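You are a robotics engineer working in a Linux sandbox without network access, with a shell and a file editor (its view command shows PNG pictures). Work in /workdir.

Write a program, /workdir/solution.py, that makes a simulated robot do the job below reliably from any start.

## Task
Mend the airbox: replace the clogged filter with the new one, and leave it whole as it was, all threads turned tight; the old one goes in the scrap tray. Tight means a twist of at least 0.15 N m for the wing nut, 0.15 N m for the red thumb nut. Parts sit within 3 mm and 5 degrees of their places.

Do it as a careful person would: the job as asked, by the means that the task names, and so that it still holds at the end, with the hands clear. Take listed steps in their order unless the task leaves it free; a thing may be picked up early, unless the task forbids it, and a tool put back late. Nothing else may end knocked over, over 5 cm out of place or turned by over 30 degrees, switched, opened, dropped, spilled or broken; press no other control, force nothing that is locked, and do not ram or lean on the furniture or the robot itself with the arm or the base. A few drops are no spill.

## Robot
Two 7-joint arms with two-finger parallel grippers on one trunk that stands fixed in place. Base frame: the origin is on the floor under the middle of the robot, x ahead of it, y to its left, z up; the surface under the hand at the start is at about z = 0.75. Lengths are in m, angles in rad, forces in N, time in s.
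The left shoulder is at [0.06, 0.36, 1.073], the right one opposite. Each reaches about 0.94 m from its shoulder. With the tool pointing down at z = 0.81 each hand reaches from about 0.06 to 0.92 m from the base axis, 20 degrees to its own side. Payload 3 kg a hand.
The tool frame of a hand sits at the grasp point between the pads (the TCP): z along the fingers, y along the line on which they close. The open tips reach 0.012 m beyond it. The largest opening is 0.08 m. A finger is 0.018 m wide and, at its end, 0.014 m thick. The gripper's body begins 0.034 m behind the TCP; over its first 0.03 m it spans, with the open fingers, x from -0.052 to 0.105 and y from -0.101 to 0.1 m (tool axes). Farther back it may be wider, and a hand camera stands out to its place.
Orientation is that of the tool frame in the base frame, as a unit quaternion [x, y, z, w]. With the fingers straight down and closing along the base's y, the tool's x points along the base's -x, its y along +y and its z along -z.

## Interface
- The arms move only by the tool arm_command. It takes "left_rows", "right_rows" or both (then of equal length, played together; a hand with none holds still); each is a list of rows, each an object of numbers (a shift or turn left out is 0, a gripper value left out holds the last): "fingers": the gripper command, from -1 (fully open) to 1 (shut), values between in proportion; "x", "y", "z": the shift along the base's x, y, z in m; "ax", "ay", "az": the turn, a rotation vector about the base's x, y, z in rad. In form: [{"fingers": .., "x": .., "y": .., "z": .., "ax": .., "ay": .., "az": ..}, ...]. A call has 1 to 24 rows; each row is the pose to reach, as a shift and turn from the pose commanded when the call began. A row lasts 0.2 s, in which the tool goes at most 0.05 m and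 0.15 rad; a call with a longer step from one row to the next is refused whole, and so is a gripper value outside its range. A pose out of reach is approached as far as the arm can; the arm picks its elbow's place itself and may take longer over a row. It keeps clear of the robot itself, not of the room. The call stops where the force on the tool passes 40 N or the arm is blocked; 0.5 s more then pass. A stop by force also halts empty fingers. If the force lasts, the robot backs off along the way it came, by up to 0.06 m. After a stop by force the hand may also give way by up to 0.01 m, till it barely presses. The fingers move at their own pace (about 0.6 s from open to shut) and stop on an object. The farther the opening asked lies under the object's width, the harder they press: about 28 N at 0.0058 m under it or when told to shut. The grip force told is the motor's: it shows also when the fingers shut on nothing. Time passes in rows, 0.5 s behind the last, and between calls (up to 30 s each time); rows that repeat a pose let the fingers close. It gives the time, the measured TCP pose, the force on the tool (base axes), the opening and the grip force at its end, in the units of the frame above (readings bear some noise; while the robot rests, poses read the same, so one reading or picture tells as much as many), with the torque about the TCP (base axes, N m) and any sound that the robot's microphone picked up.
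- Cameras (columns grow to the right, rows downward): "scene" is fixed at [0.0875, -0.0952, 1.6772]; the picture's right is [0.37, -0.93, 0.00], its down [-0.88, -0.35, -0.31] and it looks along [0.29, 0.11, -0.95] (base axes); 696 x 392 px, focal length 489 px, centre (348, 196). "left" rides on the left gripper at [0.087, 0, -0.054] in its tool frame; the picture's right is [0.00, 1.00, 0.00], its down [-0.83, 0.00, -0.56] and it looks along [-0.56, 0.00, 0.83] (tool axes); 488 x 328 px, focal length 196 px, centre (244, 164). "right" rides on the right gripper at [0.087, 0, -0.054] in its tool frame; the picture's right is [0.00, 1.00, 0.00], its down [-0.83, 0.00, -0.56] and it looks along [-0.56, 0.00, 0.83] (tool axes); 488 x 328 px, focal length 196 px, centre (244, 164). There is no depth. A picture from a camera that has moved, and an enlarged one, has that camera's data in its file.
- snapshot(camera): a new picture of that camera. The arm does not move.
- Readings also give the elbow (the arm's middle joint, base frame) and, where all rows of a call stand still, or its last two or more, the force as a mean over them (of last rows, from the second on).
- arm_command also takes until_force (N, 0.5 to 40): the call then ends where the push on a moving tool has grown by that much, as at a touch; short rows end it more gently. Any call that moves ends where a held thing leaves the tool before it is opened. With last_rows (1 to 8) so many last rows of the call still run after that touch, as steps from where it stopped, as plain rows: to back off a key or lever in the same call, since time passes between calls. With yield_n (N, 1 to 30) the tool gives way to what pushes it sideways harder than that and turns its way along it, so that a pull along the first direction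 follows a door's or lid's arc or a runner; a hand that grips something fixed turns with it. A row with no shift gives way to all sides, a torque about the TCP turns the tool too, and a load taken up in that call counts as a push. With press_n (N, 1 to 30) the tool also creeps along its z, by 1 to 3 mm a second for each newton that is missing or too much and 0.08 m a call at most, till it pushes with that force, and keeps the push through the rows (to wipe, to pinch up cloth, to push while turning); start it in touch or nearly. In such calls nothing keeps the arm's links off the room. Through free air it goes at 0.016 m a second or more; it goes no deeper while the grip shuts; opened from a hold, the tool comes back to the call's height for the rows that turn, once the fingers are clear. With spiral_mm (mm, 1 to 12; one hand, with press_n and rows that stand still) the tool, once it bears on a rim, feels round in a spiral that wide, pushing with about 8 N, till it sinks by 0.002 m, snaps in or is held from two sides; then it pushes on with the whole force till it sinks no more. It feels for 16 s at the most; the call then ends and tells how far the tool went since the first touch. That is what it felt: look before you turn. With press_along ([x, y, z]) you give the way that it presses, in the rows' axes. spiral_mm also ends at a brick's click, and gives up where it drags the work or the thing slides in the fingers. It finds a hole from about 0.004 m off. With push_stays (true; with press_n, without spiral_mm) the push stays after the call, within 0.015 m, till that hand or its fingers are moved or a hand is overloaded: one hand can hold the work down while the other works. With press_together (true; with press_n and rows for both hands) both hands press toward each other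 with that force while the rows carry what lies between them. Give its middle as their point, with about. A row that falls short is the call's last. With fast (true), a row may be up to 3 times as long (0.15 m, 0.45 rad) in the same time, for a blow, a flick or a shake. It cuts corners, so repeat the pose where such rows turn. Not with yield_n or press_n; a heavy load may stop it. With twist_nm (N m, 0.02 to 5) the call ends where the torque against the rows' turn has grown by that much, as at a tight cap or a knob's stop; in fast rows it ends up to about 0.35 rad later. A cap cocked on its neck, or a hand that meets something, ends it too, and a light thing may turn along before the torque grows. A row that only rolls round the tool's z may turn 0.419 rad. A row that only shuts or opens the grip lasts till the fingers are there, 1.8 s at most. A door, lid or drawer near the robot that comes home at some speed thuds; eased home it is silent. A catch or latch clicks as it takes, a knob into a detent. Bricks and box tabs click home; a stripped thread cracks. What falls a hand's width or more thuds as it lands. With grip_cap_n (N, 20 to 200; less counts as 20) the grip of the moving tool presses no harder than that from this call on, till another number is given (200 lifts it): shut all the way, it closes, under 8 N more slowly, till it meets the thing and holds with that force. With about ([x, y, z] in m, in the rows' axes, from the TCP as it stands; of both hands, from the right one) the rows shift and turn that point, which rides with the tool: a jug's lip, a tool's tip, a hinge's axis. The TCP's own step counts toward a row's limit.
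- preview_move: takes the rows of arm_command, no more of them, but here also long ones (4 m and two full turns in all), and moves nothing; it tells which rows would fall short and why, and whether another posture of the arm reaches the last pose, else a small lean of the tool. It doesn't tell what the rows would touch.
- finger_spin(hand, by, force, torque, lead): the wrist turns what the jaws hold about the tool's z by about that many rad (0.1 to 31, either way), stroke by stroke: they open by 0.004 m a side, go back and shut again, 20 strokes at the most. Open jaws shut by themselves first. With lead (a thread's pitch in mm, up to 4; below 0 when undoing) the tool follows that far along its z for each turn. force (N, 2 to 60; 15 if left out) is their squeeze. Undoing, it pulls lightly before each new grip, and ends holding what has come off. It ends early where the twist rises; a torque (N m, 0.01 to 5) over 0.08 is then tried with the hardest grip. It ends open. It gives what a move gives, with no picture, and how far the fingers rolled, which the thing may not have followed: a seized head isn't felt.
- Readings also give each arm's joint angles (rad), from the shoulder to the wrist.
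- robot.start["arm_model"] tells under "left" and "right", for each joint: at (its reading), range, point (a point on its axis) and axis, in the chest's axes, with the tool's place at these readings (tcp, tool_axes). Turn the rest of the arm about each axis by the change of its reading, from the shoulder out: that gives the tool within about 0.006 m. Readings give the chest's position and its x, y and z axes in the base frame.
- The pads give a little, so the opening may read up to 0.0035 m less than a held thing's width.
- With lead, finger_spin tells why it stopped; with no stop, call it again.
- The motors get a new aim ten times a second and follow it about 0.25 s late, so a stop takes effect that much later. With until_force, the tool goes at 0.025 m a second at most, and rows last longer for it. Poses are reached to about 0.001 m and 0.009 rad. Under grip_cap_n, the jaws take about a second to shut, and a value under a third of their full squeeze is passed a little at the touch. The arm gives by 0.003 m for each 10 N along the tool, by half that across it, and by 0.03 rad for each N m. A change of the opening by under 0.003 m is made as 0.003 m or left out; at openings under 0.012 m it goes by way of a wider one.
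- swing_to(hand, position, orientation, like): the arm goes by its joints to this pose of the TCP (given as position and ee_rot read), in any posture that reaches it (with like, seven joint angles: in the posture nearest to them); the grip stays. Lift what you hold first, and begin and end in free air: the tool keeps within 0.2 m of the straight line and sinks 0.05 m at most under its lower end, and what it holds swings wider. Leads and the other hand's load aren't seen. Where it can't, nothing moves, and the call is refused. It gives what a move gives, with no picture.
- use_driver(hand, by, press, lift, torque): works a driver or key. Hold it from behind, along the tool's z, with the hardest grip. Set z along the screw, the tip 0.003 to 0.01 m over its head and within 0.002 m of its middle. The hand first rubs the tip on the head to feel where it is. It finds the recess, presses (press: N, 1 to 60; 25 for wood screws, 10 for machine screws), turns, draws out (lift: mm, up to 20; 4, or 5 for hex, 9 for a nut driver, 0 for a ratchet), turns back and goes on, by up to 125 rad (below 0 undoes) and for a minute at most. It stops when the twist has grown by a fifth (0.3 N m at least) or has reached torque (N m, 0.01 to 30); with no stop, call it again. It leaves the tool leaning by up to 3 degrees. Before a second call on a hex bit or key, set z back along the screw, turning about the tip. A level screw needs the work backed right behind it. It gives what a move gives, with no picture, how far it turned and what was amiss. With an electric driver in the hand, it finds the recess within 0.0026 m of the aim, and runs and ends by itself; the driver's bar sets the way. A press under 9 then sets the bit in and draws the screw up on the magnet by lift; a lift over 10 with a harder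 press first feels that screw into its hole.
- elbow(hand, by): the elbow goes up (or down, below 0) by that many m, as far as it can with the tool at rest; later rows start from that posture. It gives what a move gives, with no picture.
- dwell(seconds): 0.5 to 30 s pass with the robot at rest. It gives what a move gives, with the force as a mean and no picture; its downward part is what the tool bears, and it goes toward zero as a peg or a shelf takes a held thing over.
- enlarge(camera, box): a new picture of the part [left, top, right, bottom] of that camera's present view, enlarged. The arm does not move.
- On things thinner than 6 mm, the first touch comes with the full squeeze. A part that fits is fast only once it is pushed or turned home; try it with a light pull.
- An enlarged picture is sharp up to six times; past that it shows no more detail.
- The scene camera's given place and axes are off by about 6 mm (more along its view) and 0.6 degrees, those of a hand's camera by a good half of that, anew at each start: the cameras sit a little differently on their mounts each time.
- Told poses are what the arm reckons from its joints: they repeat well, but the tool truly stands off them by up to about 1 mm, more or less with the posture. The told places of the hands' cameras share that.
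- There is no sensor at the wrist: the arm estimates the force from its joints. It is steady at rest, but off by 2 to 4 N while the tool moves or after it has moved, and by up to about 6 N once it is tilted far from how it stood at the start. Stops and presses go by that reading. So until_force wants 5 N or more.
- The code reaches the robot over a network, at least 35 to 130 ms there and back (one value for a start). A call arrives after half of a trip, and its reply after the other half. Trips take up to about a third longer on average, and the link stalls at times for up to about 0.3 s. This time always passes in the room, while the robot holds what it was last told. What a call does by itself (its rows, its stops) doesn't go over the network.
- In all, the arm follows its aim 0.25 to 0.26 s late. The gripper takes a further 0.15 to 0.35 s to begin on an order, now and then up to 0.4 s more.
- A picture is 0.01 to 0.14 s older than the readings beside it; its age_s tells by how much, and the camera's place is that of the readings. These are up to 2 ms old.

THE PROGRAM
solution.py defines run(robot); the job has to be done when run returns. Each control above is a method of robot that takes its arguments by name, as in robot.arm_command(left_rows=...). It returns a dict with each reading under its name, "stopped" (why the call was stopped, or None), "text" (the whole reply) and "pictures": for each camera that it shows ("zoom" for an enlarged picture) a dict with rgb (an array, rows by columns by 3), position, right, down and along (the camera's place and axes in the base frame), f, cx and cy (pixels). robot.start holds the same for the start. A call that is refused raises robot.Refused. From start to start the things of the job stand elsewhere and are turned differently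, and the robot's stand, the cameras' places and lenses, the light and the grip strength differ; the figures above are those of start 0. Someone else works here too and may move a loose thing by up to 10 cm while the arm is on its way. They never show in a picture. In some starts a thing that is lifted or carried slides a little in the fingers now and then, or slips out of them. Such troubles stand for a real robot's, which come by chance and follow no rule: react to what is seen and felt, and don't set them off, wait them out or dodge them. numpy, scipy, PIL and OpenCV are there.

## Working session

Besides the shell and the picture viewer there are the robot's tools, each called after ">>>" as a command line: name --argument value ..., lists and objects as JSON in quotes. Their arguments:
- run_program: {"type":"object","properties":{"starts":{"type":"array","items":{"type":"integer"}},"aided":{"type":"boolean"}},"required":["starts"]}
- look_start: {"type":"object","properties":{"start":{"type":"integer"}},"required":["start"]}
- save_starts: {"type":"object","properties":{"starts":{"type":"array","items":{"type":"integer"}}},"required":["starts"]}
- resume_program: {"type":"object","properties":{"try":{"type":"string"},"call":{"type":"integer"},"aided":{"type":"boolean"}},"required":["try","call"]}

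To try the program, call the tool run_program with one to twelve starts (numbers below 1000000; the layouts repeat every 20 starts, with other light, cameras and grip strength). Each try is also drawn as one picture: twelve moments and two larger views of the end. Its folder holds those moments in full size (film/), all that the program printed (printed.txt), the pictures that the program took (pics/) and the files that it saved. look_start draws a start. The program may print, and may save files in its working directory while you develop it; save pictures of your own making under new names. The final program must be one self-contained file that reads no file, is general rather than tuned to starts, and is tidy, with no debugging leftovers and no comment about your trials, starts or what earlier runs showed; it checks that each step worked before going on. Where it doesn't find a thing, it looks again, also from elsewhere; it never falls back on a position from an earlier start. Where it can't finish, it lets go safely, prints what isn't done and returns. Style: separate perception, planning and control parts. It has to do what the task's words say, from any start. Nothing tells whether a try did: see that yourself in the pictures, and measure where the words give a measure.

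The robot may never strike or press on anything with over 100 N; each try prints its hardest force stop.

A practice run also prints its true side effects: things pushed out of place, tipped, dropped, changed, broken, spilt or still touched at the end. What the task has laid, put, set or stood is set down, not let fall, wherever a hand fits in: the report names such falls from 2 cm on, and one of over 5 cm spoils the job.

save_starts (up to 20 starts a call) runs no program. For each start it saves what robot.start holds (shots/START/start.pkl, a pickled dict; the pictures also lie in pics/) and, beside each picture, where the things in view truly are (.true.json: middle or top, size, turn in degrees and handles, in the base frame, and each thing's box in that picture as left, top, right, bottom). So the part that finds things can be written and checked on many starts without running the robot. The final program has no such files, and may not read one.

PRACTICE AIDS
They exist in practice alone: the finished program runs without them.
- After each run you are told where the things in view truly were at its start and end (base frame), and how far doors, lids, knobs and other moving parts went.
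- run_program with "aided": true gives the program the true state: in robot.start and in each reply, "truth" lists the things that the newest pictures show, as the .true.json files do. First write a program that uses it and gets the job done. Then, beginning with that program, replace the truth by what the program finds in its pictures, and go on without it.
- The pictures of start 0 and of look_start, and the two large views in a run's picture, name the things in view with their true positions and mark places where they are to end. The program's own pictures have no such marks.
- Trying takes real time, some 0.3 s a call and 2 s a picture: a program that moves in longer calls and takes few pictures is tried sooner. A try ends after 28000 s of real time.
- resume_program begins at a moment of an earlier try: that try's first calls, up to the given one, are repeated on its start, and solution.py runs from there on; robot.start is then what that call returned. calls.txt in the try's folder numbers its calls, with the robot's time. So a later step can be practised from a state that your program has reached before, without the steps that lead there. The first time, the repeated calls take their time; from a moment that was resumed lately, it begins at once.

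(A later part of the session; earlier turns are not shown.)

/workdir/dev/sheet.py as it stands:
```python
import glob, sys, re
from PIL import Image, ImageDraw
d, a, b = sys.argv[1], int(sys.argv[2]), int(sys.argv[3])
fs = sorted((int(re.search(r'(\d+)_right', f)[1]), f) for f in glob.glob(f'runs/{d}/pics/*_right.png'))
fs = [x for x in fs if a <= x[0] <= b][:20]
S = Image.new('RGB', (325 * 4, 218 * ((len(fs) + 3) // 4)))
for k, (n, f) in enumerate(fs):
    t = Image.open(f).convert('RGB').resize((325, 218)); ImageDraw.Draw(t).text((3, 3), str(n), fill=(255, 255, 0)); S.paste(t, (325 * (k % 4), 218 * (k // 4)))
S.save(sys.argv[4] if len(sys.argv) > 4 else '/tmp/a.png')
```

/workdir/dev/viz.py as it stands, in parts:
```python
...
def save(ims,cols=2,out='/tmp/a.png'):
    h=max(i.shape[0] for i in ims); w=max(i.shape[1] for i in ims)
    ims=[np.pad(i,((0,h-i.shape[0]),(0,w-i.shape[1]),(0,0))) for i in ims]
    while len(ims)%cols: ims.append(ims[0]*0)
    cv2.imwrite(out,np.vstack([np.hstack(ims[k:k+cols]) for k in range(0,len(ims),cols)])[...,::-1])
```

>>> run_program --starts '[100,101,102,103,104,105,106,107,108,109,110,111]' --aided true

```text
start 100: the program ran to its end; ended at 1213 s after 777 calls; force stops 0; side effects: none; picture: runs/049_start100/film.png
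truly, at the start (base frame, m): air filter housing middle [0.377, -0.069, 0.795], turned -103.0 degrees; new filter middle [0.349, -0.277, 0.779], turned -87.0 degrees; housing cover middle [0.364, -0.065, 0.836], turned -103.0 degrees; red thumb nut middle [0.382, 0.012, 0.833], turned -103.0 degrees; red thumb nut middle [0.345, -0.143, 0.833], turned -103.0 degrees; scrap tray top [0.348, 0.138, 0.754], turned -95.0 degrees; airbox leaflet middle [0.647, -0.074, 0.883], turned -96.0 degrees; scrap tray middle [0.348, 0.138, 0.765], turned -95.0 degrees
truly, at the end (base frame, m): air filter housing middle [0.37, -0.066, 0.795], turned -106.0 degrees; housing cover middle [0.356, -0.063, 0.836], turned -107.0 degrees; red thumb nut middle [0.379, 0.015, 0.833], turned 100.0 degrees; red thumb nut middle [0.333, -0.139, 0.833], turned 99.0 degrees; clogged filter middle [0.349, 0.138, 0.783], turned -90.0 degrees; scrap tray top [0.348, 0.138, 0.754], turned -95.0 degrees
The wing nut has slipped out of the fingers.
Looking for the wing nut.
The wing nut bears 0.27 N m.
The right thumb nut bears 0.21 N m.
The left thumb nut bears 0.36 N m.
The airbox is mended.
cpu 78

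start 101: the program ran to its end; ended at 1044 s after 625 calls; force stops 0; side effects: none; picture: runs/049_start101/film.png
truly, at the start (base frame, m): air filter housing middle [0.394, -0.065, 0.795], turned -104.0 degrees; new filter middle [0.385, -0.295, 0.779], turned -45.0 degrees; housing cover middle [0.38, -0.062, 0.836], turned -104.0 degrees; red thumb nut middle [0.4, 0.016, 0.833], turned -104.0 degrees; red thumb nut middle [0.361, -0.14, 0.833], turned -104.0 degrees; scrap tray top [0.413, 0.193, 0.754], turned -81.0 degrees; airbox leaflet middle [0.656, 0.054, 0.883], turned -86.0 degrees; scrap tray middle [0.413, 0.193, 0.765], turned -81.0 degrees
truly, at the end (base frame, m): air filter housing middle [0.395, -0.066, 0.795], turned -104.0 degrees; new filter middle [0.382, -0.062, 0.783], turned -103.0 degrees; filter end plate middle [0.419, -0.106, 0.792], turned -78.0 degrees; housing cover middle [0.566, -0.272, 0.766], turned 0.0 degrees; wing nut middle [0.52, 0.073, 0.758], turned -90.0 degrees; red thumb nut middle [0.297, 0.208, 0.759], turned 128.0 degrees; red thumb nut middle [0.52, 0.148, 0.759], turned 134.0 degrees; clogged filter middle [0.413, 0.192, 0.783], turned -90.0 degrees; scrap tray top [0.413, 0.193, 0.754], turned -81.0 degrees
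The right thumb nut has slipped out of the fingers.
Looking for the right thumb nut.
The left thumb nut has slipped out of the fingers.
Looking for the left thumb nut.
Looking for the new filter.
The end plate has slipped out of the fingers.
Looking for the end plate.
Stopped: the end plate was not found.
Not done: fit the end plate; fit the wing nut; fit the cover; fit the right thumb nut; fit the left thumb nut.
cpu 226

start 102: the program ran to its end; ended at 1331 s after 848 calls; force stops 0; side effects: none; picture: runs/049_start102/film.png
truly, at the start (base frame, m): air filter housing middle [0.469, -0.102, 0.795], turned -83.0 degrees; new filter middle [0.507, -0.424, 0.779], turned -100.0 degrees; housing cover middle [0.455, -0.103, 0.836], turned -83.0 degrees; red thumb nut middle [0.445, -0.024, 0.833], turned -83.0 degrees; red thumb nut middle [0.464, -0.183, 0.833], turned -83.0 degrees; scrap tray top [0.423, 0.146, 0.754], turned -64.0 degrees; scrap tray middle [0.423, 0.146, 0.765], turned -64.0 degrees; airbox leaflet middle [0.746, -0.085, 0.883], turned -83.0 degrees
truly, at the end (base frame, m): air filter housing middle [0.468, -0.101, 0.795], turned -84.0 degrees; housing cover middle [0.454, -0.102, 0.836], turned -84.0 degrees; red thumb nut middle [0.445, -0.023, 0.833], turned -150.0 degrees; red thumb nut middle [0.463, -0.182, 0.833], turned 123.0 degrees; clogged filter middle [0.424, 0.145, 0.783], turned -90.0 degrees; scrap tray top [0.423, 0.146, 0.754], turned -64.0 degrees
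The right thumb nut has slipped out of the fingers.
Looking for the right thumb nut.
The left thumb nut has slipped out of the fingers.
Looking for the left thumb nut.
Looking for the end plate.
The wing nut has slipped out of the fingers.
Looking for the wing nut.
The wing nut bears 0.30 N m.
The right thumb nut bears 0.19 N m.
The left thumb nut bears 0.31 N m.
The airbox is mended.
cpu 97

start 103: the program ran to its end; ended at 1998 s after 1275 calls; force stops 1, the hardest at 40 N; side effects: none; picture: runs/049_start103/film.png
truly, at the start (base frame, m): air filter housing middle [0.369, 0.045, 0.795], turned -92.0 degrees; new filter middle [0.424, -0.173, 0.779], turned 11.0 degrees; housing cover middle [0.355, 0.045, 0.836], turned -92.0 degrees; red thumb nut middle [0.358, 0.125, 0.833], turned -92.0 degrees; red thumb nut middle [0.352, -0.034, 0.833], turned -92.0 degrees; scrap tray top [0.381, 0.297, 0.754], turned -100.0 degrees; airbox leaflet middle [0.6, 0.126, 0.883], turned -83.0 degrees; scrap tray middle [0.381, 0.297, 0.765], turned -100.0 degrees
truly, at the end (base frame, m): air filter housing middle [0.364, 0.047, 0.795], turned -90.0 degrees; housing cover middle [0.351, 0.046, 0.836], turned -90.0 degrees; red thumb nut middle [0.349, 0.126, 0.833], turned 113.0 degrees; red thumb nut middle [0.351, -0.034, 0.833], turned 131.0 degrees; clogged filter middle [0.381, 0.296, 0.783], turned -90.0 degrees
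The cover has slipped out of the fingers.
Looking for the cover.
The wing nut has slipped out of the fingers.
Looking for the wing nut.
The end plate has slipped out of the fingers.
Looking for the end plate.
Looking for the wing nut.
The end plate has slipped out of the fingers.
Looking for the end plate.
Looking for the wing nut.
The wing nut bears 0.29 N m.
The right thumb nut bears 0.27 N m.
The left thumb nut bears 0.30 N m.
The airbox is mended.
cpu 387

start 104: the program ran to its end; ended at 1117 s after 645 calls; force stops 0; side effects: none; picture: runs/049_start104/film.png
truly, at the start (base frame, m): air filter housing middle [0.531, 0.0, 0.795], turned -102.0 degrees; new filter middle [0.561, -0.269, 0.779], turned 127.0 degrees; housing cover middle [0.517, 0.003, 0.836], turned -102.0 degrees; red thumb nut middle [0.534, 0.081, 0.833], turned -102.0 degrees; red thumb nut middle [0.5, -0.075, 0.833], turned -102.0 degrees; scrap tray top [0.535, 0.227, 0.754], turned -123.0 degrees; airbox leaflet middle [0.816, -0.068, 0.883], turned -85.0 degrees; scrap tray middle [0.535, 0.227, 0.765], turned -123.0 degrees
truly, at the end (base frame, m): air filter housing middle [0.532, -0.001, 0.795], turned -101.0 degrees; new filter middle [0.561, -0.269, 0.779], turned 127.0 degrees; filter end plate middle [0.622, -0.061, 0.788], turned -102.0 degrees; housing cover middle [0.505, -0.403, 0.766], turned -15.0 degrees; wing nut middle [0.489, -0.222, 0.758], turned 150.0 degrees; red thumb nut middle [0.428, 0.288, 0.759], turned 114.0 degrees; red thumb nut middle [0.444, -0.223, 0.759], turned 111.0 degrees; clogged filter middle [0.518, 0.002, 0.783], turned -101.0 degrees; scrap tray top [0.535, 0.227, 0.754], turned -123.0 degrees
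The wing nut has slipped out of the fingers.
Looking for the wing nut.
The wing nut has slipped out of the fingers.
Looking for the wing nut.
Looking for the wing nut.
The end plate has slipped out of the fingers.
Looking for the end plate.
Stopped: the end plate was not found.
Not done: take off the end plate; put the clogged filter in the tray; recover the wing nut; fit the new filter; fit the end plate; fit the wing nut; fit the cover; fit the right thumb nut; fit the left thumb nut.
cpu 281

start 105: the program ran to its end; ended at 1137 s after 716 calls; force stops 0; side effects: none; picture: runs/049_start105/film.png
truly, at the start (base frame, m): air filter housing middle [0.486, -0.03, 0.795], turned -93.0 degrees; new filter middle [0.572, -0.237, 0.779], turned -133.0 degrees; housing cover middle [0.472, -0.029, 0.836], turned -93.0 degrees; red thumb nut middle [0.476, 0.05, 0.833], turned -93.0 degrees; red thumb nut middle [0.468, -0.109, 0.833], turned -93.0 degrees; scrap tray top [0.502, 0.164, 0.754], turned -84.0 degrees; airbox leaflet middle [0.701, 0.099, 0.883], turned -93.0 degrees; scrap tray middle [0.502, 0.164, 0.765], turned -84.0 degrees
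truly, at the end (base frame, m): air filter housing middle [0.489, -0.028, 0.795], turned -93.0 degrees; new filter middle [0.475, -0.027, 0.783], turned -121.0 degrees; housing cover middle [0.475, -0.027, 0.836], turned -93.0 degrees; red thumb nut middle [0.48, 0.053, 0.833], turned 176.0 degrees; red thumb nut middle [0.471, -0.107, 0.833], turned -112.0 degrees; clogged filter middle [0.502, 0.163, 0.783], turned -90.0 degrees; scrap tray top [0.502, 0.164, 0.754], turned -84.0 degrees
The wing nut bears 0.28 N m.
The right thumb nut bears 0.31 N m.
The left thumb nut bears 0.31 N m.
The airbox is mended.
cpu 61

start 106: the program ran to its end; ended at 1519 s after 446 calls; force stops 0; side effects: none; picture: runs/049_start106/film.png
truly, at the start (base frame, m): air filter housing middle [0.358, -0.081, 0.795], turned -100.0 degrees; new filter middle [0.355, -0.277, 0.779], turned -106.0 degrees; housing cover middle [0.344, -0.078, 0.836], turned -100.0 degrees; red thumb nut middle [0.359, 0.0, 0.833], turned -100.0 degrees; red thumb nut middle [0.33, -0.157, 0.833], turned -100.0 degrees; scrap tray top [0.391, 0.166, 0.754], turned -86.0 degrees; airbox leaflet middle [0.608, -0.136, 0.883], turned -93.0 degrees; scrap tray middle [0.391, 0.166, 0.765], turned -86.0 degrees
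truly, at the end (base frame, m): air filter housing middle [0.359, -0.08, 0.795], turned -100.0 degrees; new filter middle [0.355, -0.277, 0.779], turned -106.0 degrees; filter end plate middle [0.345, -0.077, 0.819], turned -100.0 degrees; housing cover middle [0.46, -0.155, 0.805], turned -94.0 degrees; wing nut middle [0.345, -0.077, 0.835], turned -100.0 degrees; red thumb nut middle [0.492, 0.057, 0.759], turned 139.0 degrees; red thumb nut middle [0.505, 0.117, 0.759], turned 109.0 degrees; clogged filter middle [0.345, -0.077, 0.783], turned -100.0 degrees; scrap tray top [0.391, 0.166, 0.754], turned -86.0 degrees
The cover has slipped out of the fingers.
Looking for the cover.
The cover has slipped out of the fingers.
Looking for the cover.
Stopped: the cover was not found.
Not done: take off the cover; take off the wing nut; take off the end plate; put the clogged filter in the tray; fit the new filter; fit the end plate; fit the wing nut; fit the cover; fit the right thumb nut; fit the left thumb nut.
cpu 1107

start 107: the program ran to its end; ended at 714 s after 463 calls; force stops 28, the hardest at 60 N; side effects: none; picture: runs/049_start107/film.png
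truly, at the start (base frame, m): air filter housing middle [0.445, -0.007, 0.795], turned -70.0 degrees; new filter middle [0.383, -0.252, 0.779], turned 170.0 degrees; housing cover middle [0.431, -0.012, 0.836], turned -70.0 degrees; red thumb nut middle [0.405, 0.064, 0.833], turned -70.0 degrees; red thumb nut middle [0.458, -0.087, 0.833], turned -70.0 degrees; scrap tray top [0.474, 0.258, 0.754], turned -92.0 degrees; airbox leaflet middle [0.689, 0.117, 0.883], turned -92.0 degrees; scrap tray middle [0.474, 0.258, 0.765], turned -92.0 degrees
truly, at the end (base frame, m): air filter housing middle [0.421, -0.198, 0.795], turned -39.0 degrees; new filter middle [0.34, -0.294, 0.779], turned 163.0 degrees; filter end plate middle [0.412, -0.209, 0.819], turned -39.0 degrees; housing cover middle [0.644, -0.235, 0.766], turned -134.0 degrees; wing nut middle [0.412, -0.209, 0.835], turned -39.0 degrees; red thumb nut middle [0.569, 0.185, 0.759], turned 141.0 degrees; red thumb nut middle [0.449, -0.356, 0.759], turned -143.0 degrees; clogged filter middle [0.412, -0.209, 0.783], turned -39.0 degrees; scrap tray top [0.474, 0.258, 0.754], turned -92.0 degrees
The right thumb nut has slipped out of the fingers.
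Looking for the right thumb nut.
The cover has slipped out of the fingers.
Looking for the cover.
Stopped: there is no room to put the cover down.
Not done: take off the cover; take off the wing nut; take off the end plate; put the clogged filter in the tray; fit the new filter; fit the end plate; fit the wing nut; fit the cover; fit the right thumb nut; fit the left thumb nut.
cpu 111

start 108: the program ran to its end; ended at 2541 s after 1452 calls; force stops 0; side effects: none; picture: runs/049_start108/film.png
truly, at the start (base frame, m): air filter housing middle [0.501, -0.119, 0.795], turned -100.0 degrees; new filter middle [0.567, -0.348, 0.779], turned -44.0 degrees; housing cover middle [0.487, -0.117, 0.836], turned -100.0 degrees; red thumb nut middle [0.501, -0.038, 0.833], turned -100.0 degrees; red thumb nut middle [0.474, -0.195, 0.833], turned -100.0 degrees; scrap tray top [0.48, 0.136, 0.754], turned -76.0 degrees; scrap tray middle [0.48, 0.136, 0.765], turned -76.0 degrees; airbox leaflet middle [0.78, -0.191, 0.883], turned -87.0 degrees
truly, at the end (base frame, m): air filter housing middle [0.502, -0.118, 0.795], turned -96.0 degrees; new filter middle [0.635, 0.099, 0.779], turned -50.0 degrees; filter end plate middle [0.56, -0.336, 0.757], turned -120.0 degrees; housing cover middle [0.395, -0.366, 0.766], turned -90.0 degrees; wing nut middle [0.678, 0.019, 0.765], turned 140.0 degrees; red thumb nut middle [0.53, -0.486, 0.759], turned 80.0 degrees; red thumb nut middle [0.439, -0.516, 0.759], turned -129.0 degrees; clogged filter middle [0.481, 0.137, 0.783], turned -123.0 degrees; scrap tray top [0.482, 0.151, 0.754], turned -100.0 degrees
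The cover has slipped out of the fingers.
Looking for the cover.
The end plate has slipped out of the fingers.
Looking for the end plate.
The wing nut has slipped out of the fingers.
Looking for the wing nut.
Looking for the wing nut.
Looking for the wing nut.
Looking for the wing nut.
Looking for the wing nut.
The wing nut has slipped out of the fingers.
Looking for the wing nut.
Looking for the wing nut.
Looking for the wing nut.
Stopped: the wing nut was not found.
Not done: recover the wing nut; fit the new filter; fit the end plate; fit the wing nut; fit the cover; fit the right thumb nut; fit the left thumb nut.
cpu 783

start 109: the program ran to its end; ended at 1206 s after 767 calls; force stops 0; side effects: ab wing on the floor; picture: runs/049_start109/film.png
truly, at the start (base frame, m): air filter housing middle [0.394, -0.027, 0.795], turned -104.0 degrees; new filter middle [0.366, -0.311, 0.779], turned 11.0 degrees; housing cover middle [0.38, -0.024, 0.836], turned -104.0 degrees; red thumb nut middle [0.399, 0.054, 0.833], turned -104.0 degrees; red thumb nut middle [0.361, -0.101, 0.833], turned -104.0 degrees; scrap tray top [0.364, 0.261, 0.754], turned -86.0 degrees; airbox leaflet middle [0.667, -0.066, 0.883], turned -102.0 degrees; scrap tray middle [0.364, 0.261, 0.765], turned -86.0 degrees
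truly, at the end (base frame, m): air filter housing middle [0.394, -0.027, 0.795], turned -103.0 degrees; new filter middle [0.518, -0.009, 0.779], turned 11.0 degrees; filter end plate middle [0.398, -0.279, 0.757], turned -69.0 degrees; housing cover middle [0.519, 0.187, 0.766], turned -105.0 degrees; red thumb nut middle [0.263, 0.142, 0.759], turned 111.0 degrees; red thumb nut middle [0.503, -0.22, 0.759], turned 144.0 degrees; clogged filter middle [0.364, 0.261, 0.783], turned -90.0 degrees
The wing nut has slipped out of the fingers.
Looking for the wing nut.
Looking for the wing nut.
Looking for the end plate.
The wing nut has slipped out of the fingers.
Looking for the wing nut.
Looking for the wing nut.
Stopped: the wing nut was not found.
Not done: recover the wing nut; fit the new filter; fit the end plate; fit the wing nut; fit the cover; fit the right thumb nut; fit the left thumb nut.
cpu 242

start 110: the program ran to its end; ended at 1048 s after 602 calls; force stops 0; side effects: none; picture: runs/049_start110/film.png
truly, at the start (base frame, m): air filter housing middle [0.374, -0.01, 0.795], turned -98.0 degrees; new filter middle [0.393, -0.202, 0.779], turned 155.0 degrees; housing cover middle [0.36, -0.009, 0.836], turned -98.0 degrees; red thumb nut middle [0.371, 0.071, 0.833], turned -98.0 degrees; red thumb nut middle [0.35, -0.088, 0.833], turned -98.0 degrees; scrap tray top [0.43, 0.308, 0.754], turned -99.0 degrees; airbox leaflet middle [0.616, -0.027, 0.883], turned -91.0 degrees; scrap tray middle [0.43, 0.308, 0.765], turned -99.0 degrees
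truly, at the end (base frame, m): air filter housing middle [0.376, -0.008, 0.795], turned -90.0 degrees; new filter middle [0.362, -0.008, 0.783], turned -146.0 degrees; filter end plate middle [0.362, -0.008, 0.819], turned -134.0 degrees; housing cover middle [0.398, -0.35, 0.766], turned 1.0 degrees; red thumb nut middle [0.321, 0.312, 0.759], turned 169.0 degrees; red thumb nut middle [0.503, 0.221, 0.759], turned 111.0 degrees; clogged filter middle [0.431, 0.309, 0.783], turned -91.0 degrees; scrap tray top [0.429, 0.307, 0.754], turned -99.0 degrees
The left thumb nut has slipped out of the fingers.
Looking for the left thumb nut.
The wing nut has slipped out of the fingers.
Looking for the wing nut.
The end plate has slipped out of the fingers.
Looking for the end plate.
Looking for the wing nut.
Stopped: the wing nut lies where the hand cannot get at it.
Not done: fit the wing nut; fit the cover; fit the right thumb nut; fit the left thumb nut.
cpu 196

start 111: the program ran to its end; ended at 632 s after 411 calls; force stops 0; side effects: ab knob1 on the floor; picture: runs/049_start111/film.png
truly, at the start (base frame, m): air filter housing middle [0.482, 0.052, 0.795], turned -90.0 degrees; new filter middle [0.55, -0.203, 0.779], turned -144.0 degrees; housing cover middle [0.468, 0.051, 0.836], turned -90.0 degrees; red thumb nut middle [0.467, 0.131, 0.833], turned -90.0 degrees; red thumb nut middle [0.468, -0.029, 0.833], turned -90.0 degrees; scrap tray top [0.447, 0.28, 0.754], turned -106.0 degrees; scrap tray middle [0.447, 0.28, 0.765], turned -106.0 degrees; airbox leaflet middle [0.775, 0.01, 0.883], turned -102.0 degrees
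truly, at the end (base frame, m): air filter housing middle [0.482, 0.052, 0.795], turned -89.0 degrees; new filter middle [0.55, -0.203, 0.779], turned -144.0 degrees; housing cover middle [0.468, 0.051, 0.836], turned -89.0 degrees; red thumb nut middle [0.755, -1.063, 0.011], turned 31.0 degrees; red thumb nut middle [0.53, -0.323, 0.759], turned -129.0 degrees; scrap tray top [0.45, 0.28, 0.754], turned -105.0 degrees
The left thumb nut has slipped out of the fingers.
Looking for the left thumb nut.
The left thumb nut has slipped out of the fingers.
Looking for the left thumb nut.
Stopped: the left thumb nut was not found.
Not done: take off the left thumb nut; take off the cover; take off the wing nut; take off the end plate; put the clogged filter in the tray; fit the new filter; fit the end plate; fit the wing nut; fit the cover; fit the right thumb nut; fit the left thumb nut.
cpu 83
```

```bash
cd /workdir; python3 dev/sum.py 049 | sed 's/ cl0//g; s/HARDc[0-9]* //g' | cut -c1-330; grep -h '^INJECT' runs/049_start1*/log.txt | wc -l; grep -h '^INJECT' runs/049_start1*/log.txt | grep -c 'over box'; grep -h '^put back' runs/049_start1*/log.txt
```

```text
start100 S 
    INJ SLIP:wnc240 H:wnc242 cl1 exc253(0.71 e1 t0/0) wn=0.27 B STALE:cc637 STALE:nfc637 STALE:hc637 MOVED:af637 rt=0.21 MOVED:af667 lt=0.36 | step 12
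start101 
    INJ SLIP:rtc80 H:rtc82 cl1 exc95(0.81 e1 t2/0) SLIP:ltc169 H:ltc171 cl1 exc183(0.74 e2 t2/0) STALE:nfc302 low:nfc328=-0.0 H:nfc328 cl1 exc349(0.89 e1 t0/0) 
    INJ SLIP:epc409 H:epc411 cl3 exc424(0.34 e46 t5/68) exc432(0.34 e55 t37/68) exc440(0.11 e90 t35/68) cl3 exc453(0.32 e49 t33/68) exc461(0.40 e53 t41/68) exc461(0.38 e53 t42/68) exc470(0.13 e154 t33/68) cl3 exc486(0.36 e67 t3/68) cl3 exc498(0.24 e91 t6/68) exc505(0.35 e45 t35/68) exc512(0.11 e46 t22/68) cl3 exc524(0.33 e180 t3
start102 S 
    INJ SLIP:rtc86 H:rtc88 cl1 exc100(0.71 e1 t8/0) pullc123=4.80 
    INJ SLIP:ltc155 H:ltc157 cl1 exc177(0.79 e1 t1/0) STALE:epc373 low:epc373=0.14 H:epc373 STALE:epc377 cl3 exc385(0.85 e0 t0/0) 
    INJ SLIP:wnc429 H:wnc431 cl1 exc451(0.70 e0 t2/0) wn=0.30 B rt=0.19 lt=0.31 | step 12
start103 
    INJ SLIP:cc171 H:cc173 cl1 exc191(0.69 e1 t27/27) exc191(0.69 e1 t27/27) exc228(0.66 e1 t0/0) 
    INJ SLIP:wnc290 H:wnc292 cl1 exc304(0.29 e62 t9/0) cl1 exc319(0.20 e58 t4/0) cl1 exc330(0.24 e60 t96/0) cl2 exc341(0.27 e80 t5/0) exc354(0.09) cl1 exc377(0.23 e67 t84/0) 
    INJ STALE:wnc412 SLIP:epc412 H:epc414 cl2 exc425(-0.8 e105 t10/0) exc432(0.22 e78 t22/0) cl2 exc443(0.15 e99 t34/0) exc450(0.21 e124 t34/0) cl1 exc463(0.84 e0 t0/0) STALE:hc545 MOVED:af545 MOVED:af566 H:wnc574 STALE:wnc594 cl2 exc602(0.82 e1 t121/121) 
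    INJ SLIP:epc647 H:epc649 cl2 exc661(0.77 e1 t0/0) H:wnc690 cl2 exc701(0.81 e1 t122/121) lowhold:wnc715=0.12 lowhold:wnc715=0.24 exc734(0.80 e0 t120/121) lowhold:wnc754=0.40 lowhold:wnc754=0.40 exc773(0.80 e1 t123/121) exc822(0.78 e1 t90/90) lowhold:wnc850=0.23 lowhold:wnc850=0.29 exc868(0.66 e1 t2/0) wn=0.29 rt=0.27 S lt=0.3
start104 
    INJ SLIP:wnc237 H:wnc239 cl1 exc251(0.61 e1 t3/0) 
    INJ SLIP:wnc268 H:wnc270 cl1 exc284(0.60 e1 t3/0) lowhold:wnc312=0.47 exc326(0.59 e0 t3/0) H:wnc326 cl1 exc338(0.59 e1 t2/0) cl1 exc354(0.56 e1 t4/0) cl1 cl2 exc375(0.10 e171 t95/0) cl1 cl2 exc399(0.13 e111 t122/0) 
    INJ SLIP:epc427 H:epc429 cl1 exc440(0.15 e31 t39/66) cl2 exc452(0.00 e88 t0/66) exc459(0.29 e105 t1/66) cl2 exc475(0.29 e101 t38/66) exc483(0.12 e233 t38/66) cl2 exc494(0.00 e112 t0/66) exc501(0.15 e28 t17/66) cl3 exc512(0.19) exc520(0.23 e195 t21/66) exc527(0.33 e111 t38/66) cl3 exc545(0.25 e143 t35/66) exc553(0.19 e21 t22/
start105 wn=0.28 rt=0.31 lt=0.31 | step 12
start106 S 
    INJ SLIP:cc171 H:cc173 cl3 exc185(0.65 e1 t0/0) 
    INJ SLIP:cc200 H:cc202 cl3 exc214(0.33 e118 t12/35) exc214(0.32 e120 t10/35) exc224(0.31 e107 t19/35) exc224(0.33 e109 t24/35) exc234(0.12 e110 t13/35) cl3 exc248(0.42 e115 t31/35) exc259(0.14 e177 t11/35) cl3 exc282(0.26 e101 t13/35) exc293(0.27 e106 t10/35) exc301(0.16 e138 t5/35) cl3 exc315(0.26 e124 t26/35) exc325(0.34 e
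start107 
    INJ SLIP:rtc78 H:rtc80 cl1 exc96(0.80 e0 t1/0) 
    INJ STALE:hc197 MOVED:af197 SLIP:cc197 H:cc199 STALE:cfc202 cl2 exc210(0.59 e1 t13/12) S S S S S STALE:nfc431 STALE:hc431 MOVED:af431 lowhold:cc432=0.22 lowhold:cc432=0.23 STALE:nfc445 STALE:hc445 MOVED:af445 lowhold:cc446=0.18 lowhold:cc446=0.22 STALE:wnc460 STALE:epc460 STALE:cfc460 exc461(0.60 e1 t0/0) | step 3
start108 
    INJ SLIP:cc162 H:cc164 cl2 exc176(0.67 e1 t22/22) exc210(0.68 e1 t0/0) 
    INJ SLIP:epc292 H:epc294 cl3 exc305(0.79 e1 t0/0) 
    INJ SLIP:wnc432 H:wnc434 cl3 exc445(0.30 e91 t123/107) exc451(0.34 e93 t127/107) exc457(0.27) cl4 exc469(0.32 e44 t5/107) exc475(0.28) cl2 exc489(0.16 e114 t125/107) exc495(0.16 e60 t116/107) cl5 exc510(0.33 e77 t3/107) exc518(0.32 e78 t4/107) cl7 exc530(0.37 e131 t1/107) exc536(0.20) cl4 cl2 exc551(0.38 e51 t3/107) cl2 exc5
    INJ SLIP:wnc967 H:wnc969 cl5 exc984(0.73 e0 t122/121) lowhold:wnc1006=-0.03 lowhold:wnc1006=-0.01 exc1034(0.54 e3 t114/116) H:wnc1034 cl2 exc1052(0.56 e2 t89/116) exc1061(0.35 e137 t121/116) cl1 exc1078(0.53 e3 t88/116) cl8 exc1091(0.10) exc1098(0.11) cl5 exc1109(0.30 e127 t122/116) exc1116(0.33 e132 t82/116) cl3 exc1127(0.2
start109 S 
    INJ SLIP:wnc234 H:wnc236 cl1 exc256(0.18 e71 t6/121) cl1 exc276(0.20 e59 t4/121) cl1 exc287(0.68 e0 t122/121) exc287(0.68 e0 t122/121) STALE:hc384 MOVED:af384 MOVED:af407 H:wnc415 STALE:wnc419 cl3 exc427(0.14) exc433(0.83 e1 t122/121) STALE:epc466 low:epc467=0.38 H:epc467 STALE:epc471 cl3 exc479(0.82 e1 t1/0) 
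    INJ SLIP:wnc531 H:wnc533 cl2 exc553(0.19) exc560(0.25) cl1 cl2 exc582(0.13) cl1 exc593(0.34) cl3 exc604(0.21) exc610(0.21) exc616(0.19) cl2 exc641(0.19) exc647(0.17) H:wnc707 cl1 exc724(0.12) | step 6
start110 
    INJ SLIP:ltc141 H:ltc143 cl1 exc158(0.77 e0 t0/0) 
    INJ SLIP:wnc243 H:wnc245 cl1 exc256(0.23 e63 t127/121) cl1 exc267(0.13 e61 t9/121) cl1 exc285(0.24 e56 t94/121) cl2 exc299(0.24 e79 t4/121) exc312(0.09 e238 t118/121) cl1 exc329(0.12 e76 t2/121) cl1 exc340(0.22 e81 t94/121) cl1 exc352(0.51) exc352(0.53) 
    INJ STALE:ltc378 STALE:wnc378 SLIP:epc378 H:epc380 cl3 exc394(0.85 e0 t1/0) STALE:wnc465 STALE:hc465 MOVED:af465 MOVED:af487 H:wnc495 cl2 exc509(0.56 e0 t3/0) exc518(0.13 e53 t120/0) cl1 exc541(0.63 e0 t3/0) MAKE ROOM helper c597 | step 9
start111 SLIP:ltc137 H:ltc139 cl1 exc150(0.73 e0 t87/83) lowhold:ltc169=0.37 lowhold:ltc169=0.46 exc183(0.73 e0 t62/62) lowhold:ltc212=0.45 lowhold:ltc212=0.41 exc226(0.73 e0 t87/83) exc251(0.71 e1 t83/83) lowhold:ltc262=0.50 exc275(0.72 e1 t82/83) lowhold:ltc285=0.46 lowhold:ltc285=0.44 exc297(0.71 e1 t87/83) lowhold:ltc319=0.3
26
8
put back c664 [-16. -36.]
put back c1158 [ 4. -1.]
```

```bash
cd /workdir; sed -n '/^INJECT cover/,$p' runs/049_start107/log.txt | cut -c1-190 | awk 'NR<75' | grep -v "n0 {'hand" | sed 's/(readings are.*//; s/ Mz[-0-9.]*//'
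```

```text
INJECT cover [0.46, -0.063, 0.884] over box
  c194 t340 n11  p[0.5535, -0.2358, 0.8837] y0.52 F[-0.2, -0.2, 0.7] w0.059 g0.0 q0.2,0.1  
  c195 t341 n1  p[0.5542, -0.2347, 0.8867] y0.52 F[-0.7, 2.6, 6.8] w0.0 g20.9 q0.2,0.1  
  c196 t343 n0 {'seconds': 1.5} p[0.5542, -0.2347, 0.8866] y0.52 F[-0.7, 2.5, 6.6] w0.0 g21.4 q0.2,0.1  
STALE c197 housing [ 0.43 -0.01] -> [0.559, -0.224, 0.795] -72.0 0
   MOVED 197 air filter housing [0.446, -0.008, 0.795] -70.0 [0.559, -0.224, 0.795] -72.0
SLIPPED c197 cover [ 0.55 -0.23  0.89] T([0.562, -0.254, 0.855], -73.0, 11) H([0.559, -0.224], -72.0)
  c198 t345 n1  p[0.5543, -0.2349, 0.8864] y0.52 F[1.0, -0.4, 0.9] w0.074 g0.1 q0.2,0.1  
  c199 t346 n4  p[0.5535, -0.2353, 0.929] y0.52 F[-0.1, 0.1, -0.6] w0.074 g0.0 q0.1,0.1  
HUNT c199 cover
  c200 t347 n2  p[0.5535, -0.2352, 0.9701] y0.52 F[-0.1, -0.5, 0.3] w0.074 g0.1 q0.0,0.1  
  c201 t349 n4  p[0.5136, -0.2345, 0.97] y-0.00 F[-0.2, 0.0, 0.0] w0.074 g0.1 q-0.1,0.1  
STALE c202 clogged filter [ 0.43 -0.01] -> [0.545, -0.229, 0.783] -72.0 0
clues c203 cover [[0.563, -0.255, 0.855], [0.41, -0.316, 0.781]] T([0.563, -0.254, 0.855], -72.0, 12) H([0.559, -0.224], -72.0)
  c204 t368 n3  p[0.5139, -0.2342, 1.0571] y0.00 F[0.8, -0.8, -0.6] w0.074 g0.1 q-0.2,0.1  
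  c205 t369 n1  p[0.521, -0.2545, 1.0575] y-0.00 F[0.3, -0.1, 0.0] w0.074 g0.1 q-0.2,0.1  
  c208 t372 n12  p[0.5622, -0.2958, 1.0573] y1.57 F[0.6, -0.8, 0.4] w0.074 g0.1 q-0.1,-0.1  
examined c210 cover at[0.5588, -0.2548, 0.8397] yaw17.4 err[-0.63 -0.95  0.28] tyaw18.0 tilt12 0.2227 [0.5628, -0.2548, 0.8551] 0.5915
  c211 t404 n12  p[0.5632, -0.2553, 1.0572] y-0.05 F[-0.2, -0.9, 1.3] w0.074 g0.0 q-0.1,0.1  
  c212 t406 n6  p[0.5628, -0.2551, 0.9039] y-0.05 F[0.4, -0.1, 0.5] w0.074 g0.1 q0.2,0.1  
grip c212 cover [0.563, -0.255, 0.859, -0.047, 0.0]
  c213 t408 n5 {'until_force': 8} p[0.5631, -0.2549, 0.8808] y-0.05 F[1.0, -0.8, 0.0] w0.074 g0.1 q0.2,0.1  
  c214 t410 n6 {'until_force': 8} p[0.5632, -0.2548, 0.8598] y-0.05 F[0.4, -0.9, 0.6] w0.074 g0.2 q0.3,0.1  
  c215 t411 n1  p[0.5629, -0.255, 0.8599] y-0.05 F[0.6, -1.2, 0.7] w0.0532 g28.8 q0.3,0.1  
  c216 t412 n3  p[0.5627, -0.2553, 0.8838] y-0.05 F[0.3, -0.9, -0.6] w0.0532 g28.9 q0.2,0.1  
  c217 t414 n1  p[0.5662, -0.2311, 0.8842] y-0.05 F[-0.6, -0.8, -0.5] w0.0532 g29.0 q0.2,0.1  
  c218 t415 n3  p[0.5668, -0.2256, 0.8852] y0.22 F[0.0, -1.3, -0.7] w0.0532 g28.5 q0.2,0.1  
  c219 t416 n3  p[0.5671, -0.2205, 0.884] y0.49 F[-0.1, -0.9, -0.3] w0.0532 g28.8 q0.2,0.2  
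  c220 t418 n3  p[0.5678, -0.2159, 0.8852] y0.76 F[1.2, -0.4, -0.3] w0.0532 g28.4 q0.2,0.2  
  c221 t419 n3  p[0.5679, -0.2112, 0.8846] y1.03 F[0.0, -1.2, 0.0] w0.0532 g28.7 q0.2,0.3  
  c222 t420 n3  p[0.5694, -0.2061, 0.8845] y1.30 F[0.5, -0.4, -0.5] w0.0532 g29.0 q0.2,0.4  
  c223 t421 n3  p[0.5727, -0.2048, 0.8581] y1.30 F[0.9, -0.4, 3.7] w0.0525 g26.9 q0.3,0.4 STOP row 3 : force on tool passed its limit at 52 N 
  c224 t422 n1  p[0.5691, -0.205, 0.8594] y1.31 F[2.1, 1.4, 4.0] w0.0525 g27.2 q0.3,0.4  
  c226 t424 n2  p[0.5706, -0.2053, 0.8586] y1.31 F[1.0, 1.2, 4.6] w0.0525 g27.7 q0.3,0.4 STOP row 2 : force on tool passed its limit at 44 N 
  c227 t425 n2  p[0.5702, -0.2052, 0.9062] y1.31 F[0.4, 0.7, 1.1] w0.0525 g27.2 q0.2,0.4  
  c228 t426 n2  p[0.5707, -0.205, 0.9539] y1.31 F[-0.4, -0.2, -0.4] w0.0525 g26.8 q0.1,0.4  
  c229 t426 n1  p[0.5692, -0.205, 0.9537] y1.31 F[-0.6, -0.2, -0.3] w0.0525 g27.5 q0.1,0.4  
  c230 t428 n3  p[0.5691, -0.2053, 0.8847] y1.31 F[0.2, 0.0, -0.6] w0.0525 g26.8 q0.2,0.4  
  c231 t429 n3  p[0.5723, -0.2046, 0.8585] y1.31 F[1.1, 1.2, 2.3] w0.0525 g27.2 q0.3,0.4 STOP row 3 : force on tool passed its limit at 43 N 
  c232 t430 n3  p[0.5722, -0.2049, 0.9232] y1.31 F[-0.3, -0.8, -0.4] w0.0524 g26.6 q0.2,0.4  
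  c233 t431 n3  p[0.572, -0.2049, 0.9892] y1.31 F[-0.6, -0.4, 0.1] w0.0524 g26.7 q0.0,0.4  
  c234 t432 n3  p[0.5273, -0.1832, 0.989] y1.05 F[0.0, -0.9, -0.1] w0.0524 g26.4 q-0.1,0.5  
  c235 t433 n3  p[0.4821, -0.1612, 0.9887] y0.79 F[-0.3, -0.7, -0.7] w0.0524 g26.9 q-0.2,0.6  
  c236 t435 n3  p[0.4361, -0.1389, 0.9892] y0.53 F[0.9, -1.2, -1.1] w0.0524 g26.6 q-0.3,0.6  
  c238 t437 n3  p[0.391, -0.1171, 0.989] y0.26 F[-0.2, 0.4, -1.1] w0.0524 g27.1 q-0.3,0.4  
  c239 t438 n3  p[0.3459, -0.0946, 0.9895] y-0.00 F[0.3, -1.6, -1.2] w0.0524 g26.8 q-0.4,0.4  
straightened c241 [ 0.72 -0.36  0.03  2.68  0.01  0.82  0.74]
  c242 t442 n3  p[0.3905, -0.1172, 0.9905] y0.26 F[0.3, 0.0, -0.6] w0.0524 g26.6 q-0.3,-0.1  
  c243 t443 n3  p[0.4351, -0.1387, 0.9904] y0.52 F[1.0, -0.2, -1.3] w0.0524 g26.6 q-0.3,-0.2  
  c244 t444 n3  p[0.4801, -0.1614, 0.9901] y0.79 F[0.2, 0.6, -1.2] w0.0524 g26.6 q-0.2,-0.3  
  c245 t445 n3  p[0.5253, -0.1829, 0.9903] y1.05 F[-1.0, 0.6, -0.4] w0.0524 g26.6 q-0.1,-0.4  
  c246 t446 n3  p[0.5696, -0.2056, 0.9903] y1.31 F[-0.8, 0.8, 0.1] w0.0524 g26.4 q0.0,-0.4  
  c247 t447 n2  p[0.5693, -0.2061, 0.9323] y1.31 F[0.0, 1.0, -0.4] w0.0524 g26.9 q0.1,-0.4  
  c248 t448 n2  p[0.5698, -0.2052, 0.8738] y1.31 F[-0.1, -1.0, -0.6] w0.0524 g26.1 q0.3,-0.4  
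  c249 t449 n2  p[0.5708, -0.2051, 0.8592] y1.31 F[0.6, -0.6, 2.6] w0.0524 g27.0 q0.3,-0.4 STOP row 2 : force on tool passed its limit at 40 N 
  c250 t450 n1  p[0.5691, -0.2046, 0.8594] y1.31 F[0.1, 0.8, 1.3] w0.0524 g26.4 q0.3,-0.4  
  c251 t451 n2  p[0.5714, -0.2046, 0.858] y1.31 F[-0.8, -0.7, 2.4] w0.0524 g26.5 q0.3,-0.4 STOP row 2 : force on tool passed its limit at 43 N 
  c252 t452 n2  p[0.5705, -0.2051, 0.9057] y1.30 F[0.2, 0.4, -1.1] w0.0524 g26.3 q0.2,-0.4  
  c253 t453 n2  p[0.5706, -0.2045, 0.953] y1.30 F[-0.5, 0.5, -1.4] w0.0524 g26.4 q0.1,-0.5  
  c254 t454 n1  p[0.5691, -0.2058, 0.9531] y1.30 F[-0.2, 0.4, -0.8] w0.0524 g26.3 q0.1,-0.5  
  c255 t455 n3  p[0.5683, -0.2058, 0.884] y1.30 F[-0.7, -0.3, -0.3] w0.0524 g26.2 q0.2,-0.4  
  c256 t456 n3  p[0.5716, -0.2034, 0.8579] y1.31 F[0.4, 1.0, 1.4] w0.0524 g26.1 q0.3,-0.4 STOP row 3 : force on tool passed its limit at 43 N 
  c257 t458 n3  p[0.5715, -0.2104, 0.8583] y1.00 F[0.6, 0.4, 3.6] w0.0522 g26.2 q0.3,-0.4  
  c259 t460 n3  p[0.5715, -0.2167, 0.8581] y0.70 F[-0.6, 0.3, 1.7] w0.0522 g26.0 q0.3,-0.5  
  c261 t462 n3  p[0.5708, -0.2224, 0.8575] y0.40 F[0.2, 1.5, 0.8] w0.0522 g26.6 q0.3,-0.3  
  c262 t463 n3  p[0.5714, -0.2291, 0.8581] y0.09 F[0.3, 0.6, 0.6] w0.0522 g26.5 q0.3,-0.4  
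  c264 t465 n3  p[0.5712, -0.2361, 0.8587] y-0.21 F[3.5, 0.5, 3.0] w0.0522 g25.8 q0.3,-0.6  
```

```bash
cd /workdir; python3 dev/sheet.py 049_start107 185 215; python3 - <<'E'
from PIL import Image
import glob
ims=[]
for s in (101,104,106,107,108,110):
    f=Image.open(f'/workdir/runs/049_start{s}/film.png'); ims.append(f.crop((130,680,530,880)).resize((600,300)))
S=Image.new('RGB',(1200,900))
for k,i in enumerate(ims): S.paste(i,(600*(k%2),300*(k//2)))
S.save('/tmp/b.png')
E
```

```text
(no output)
```

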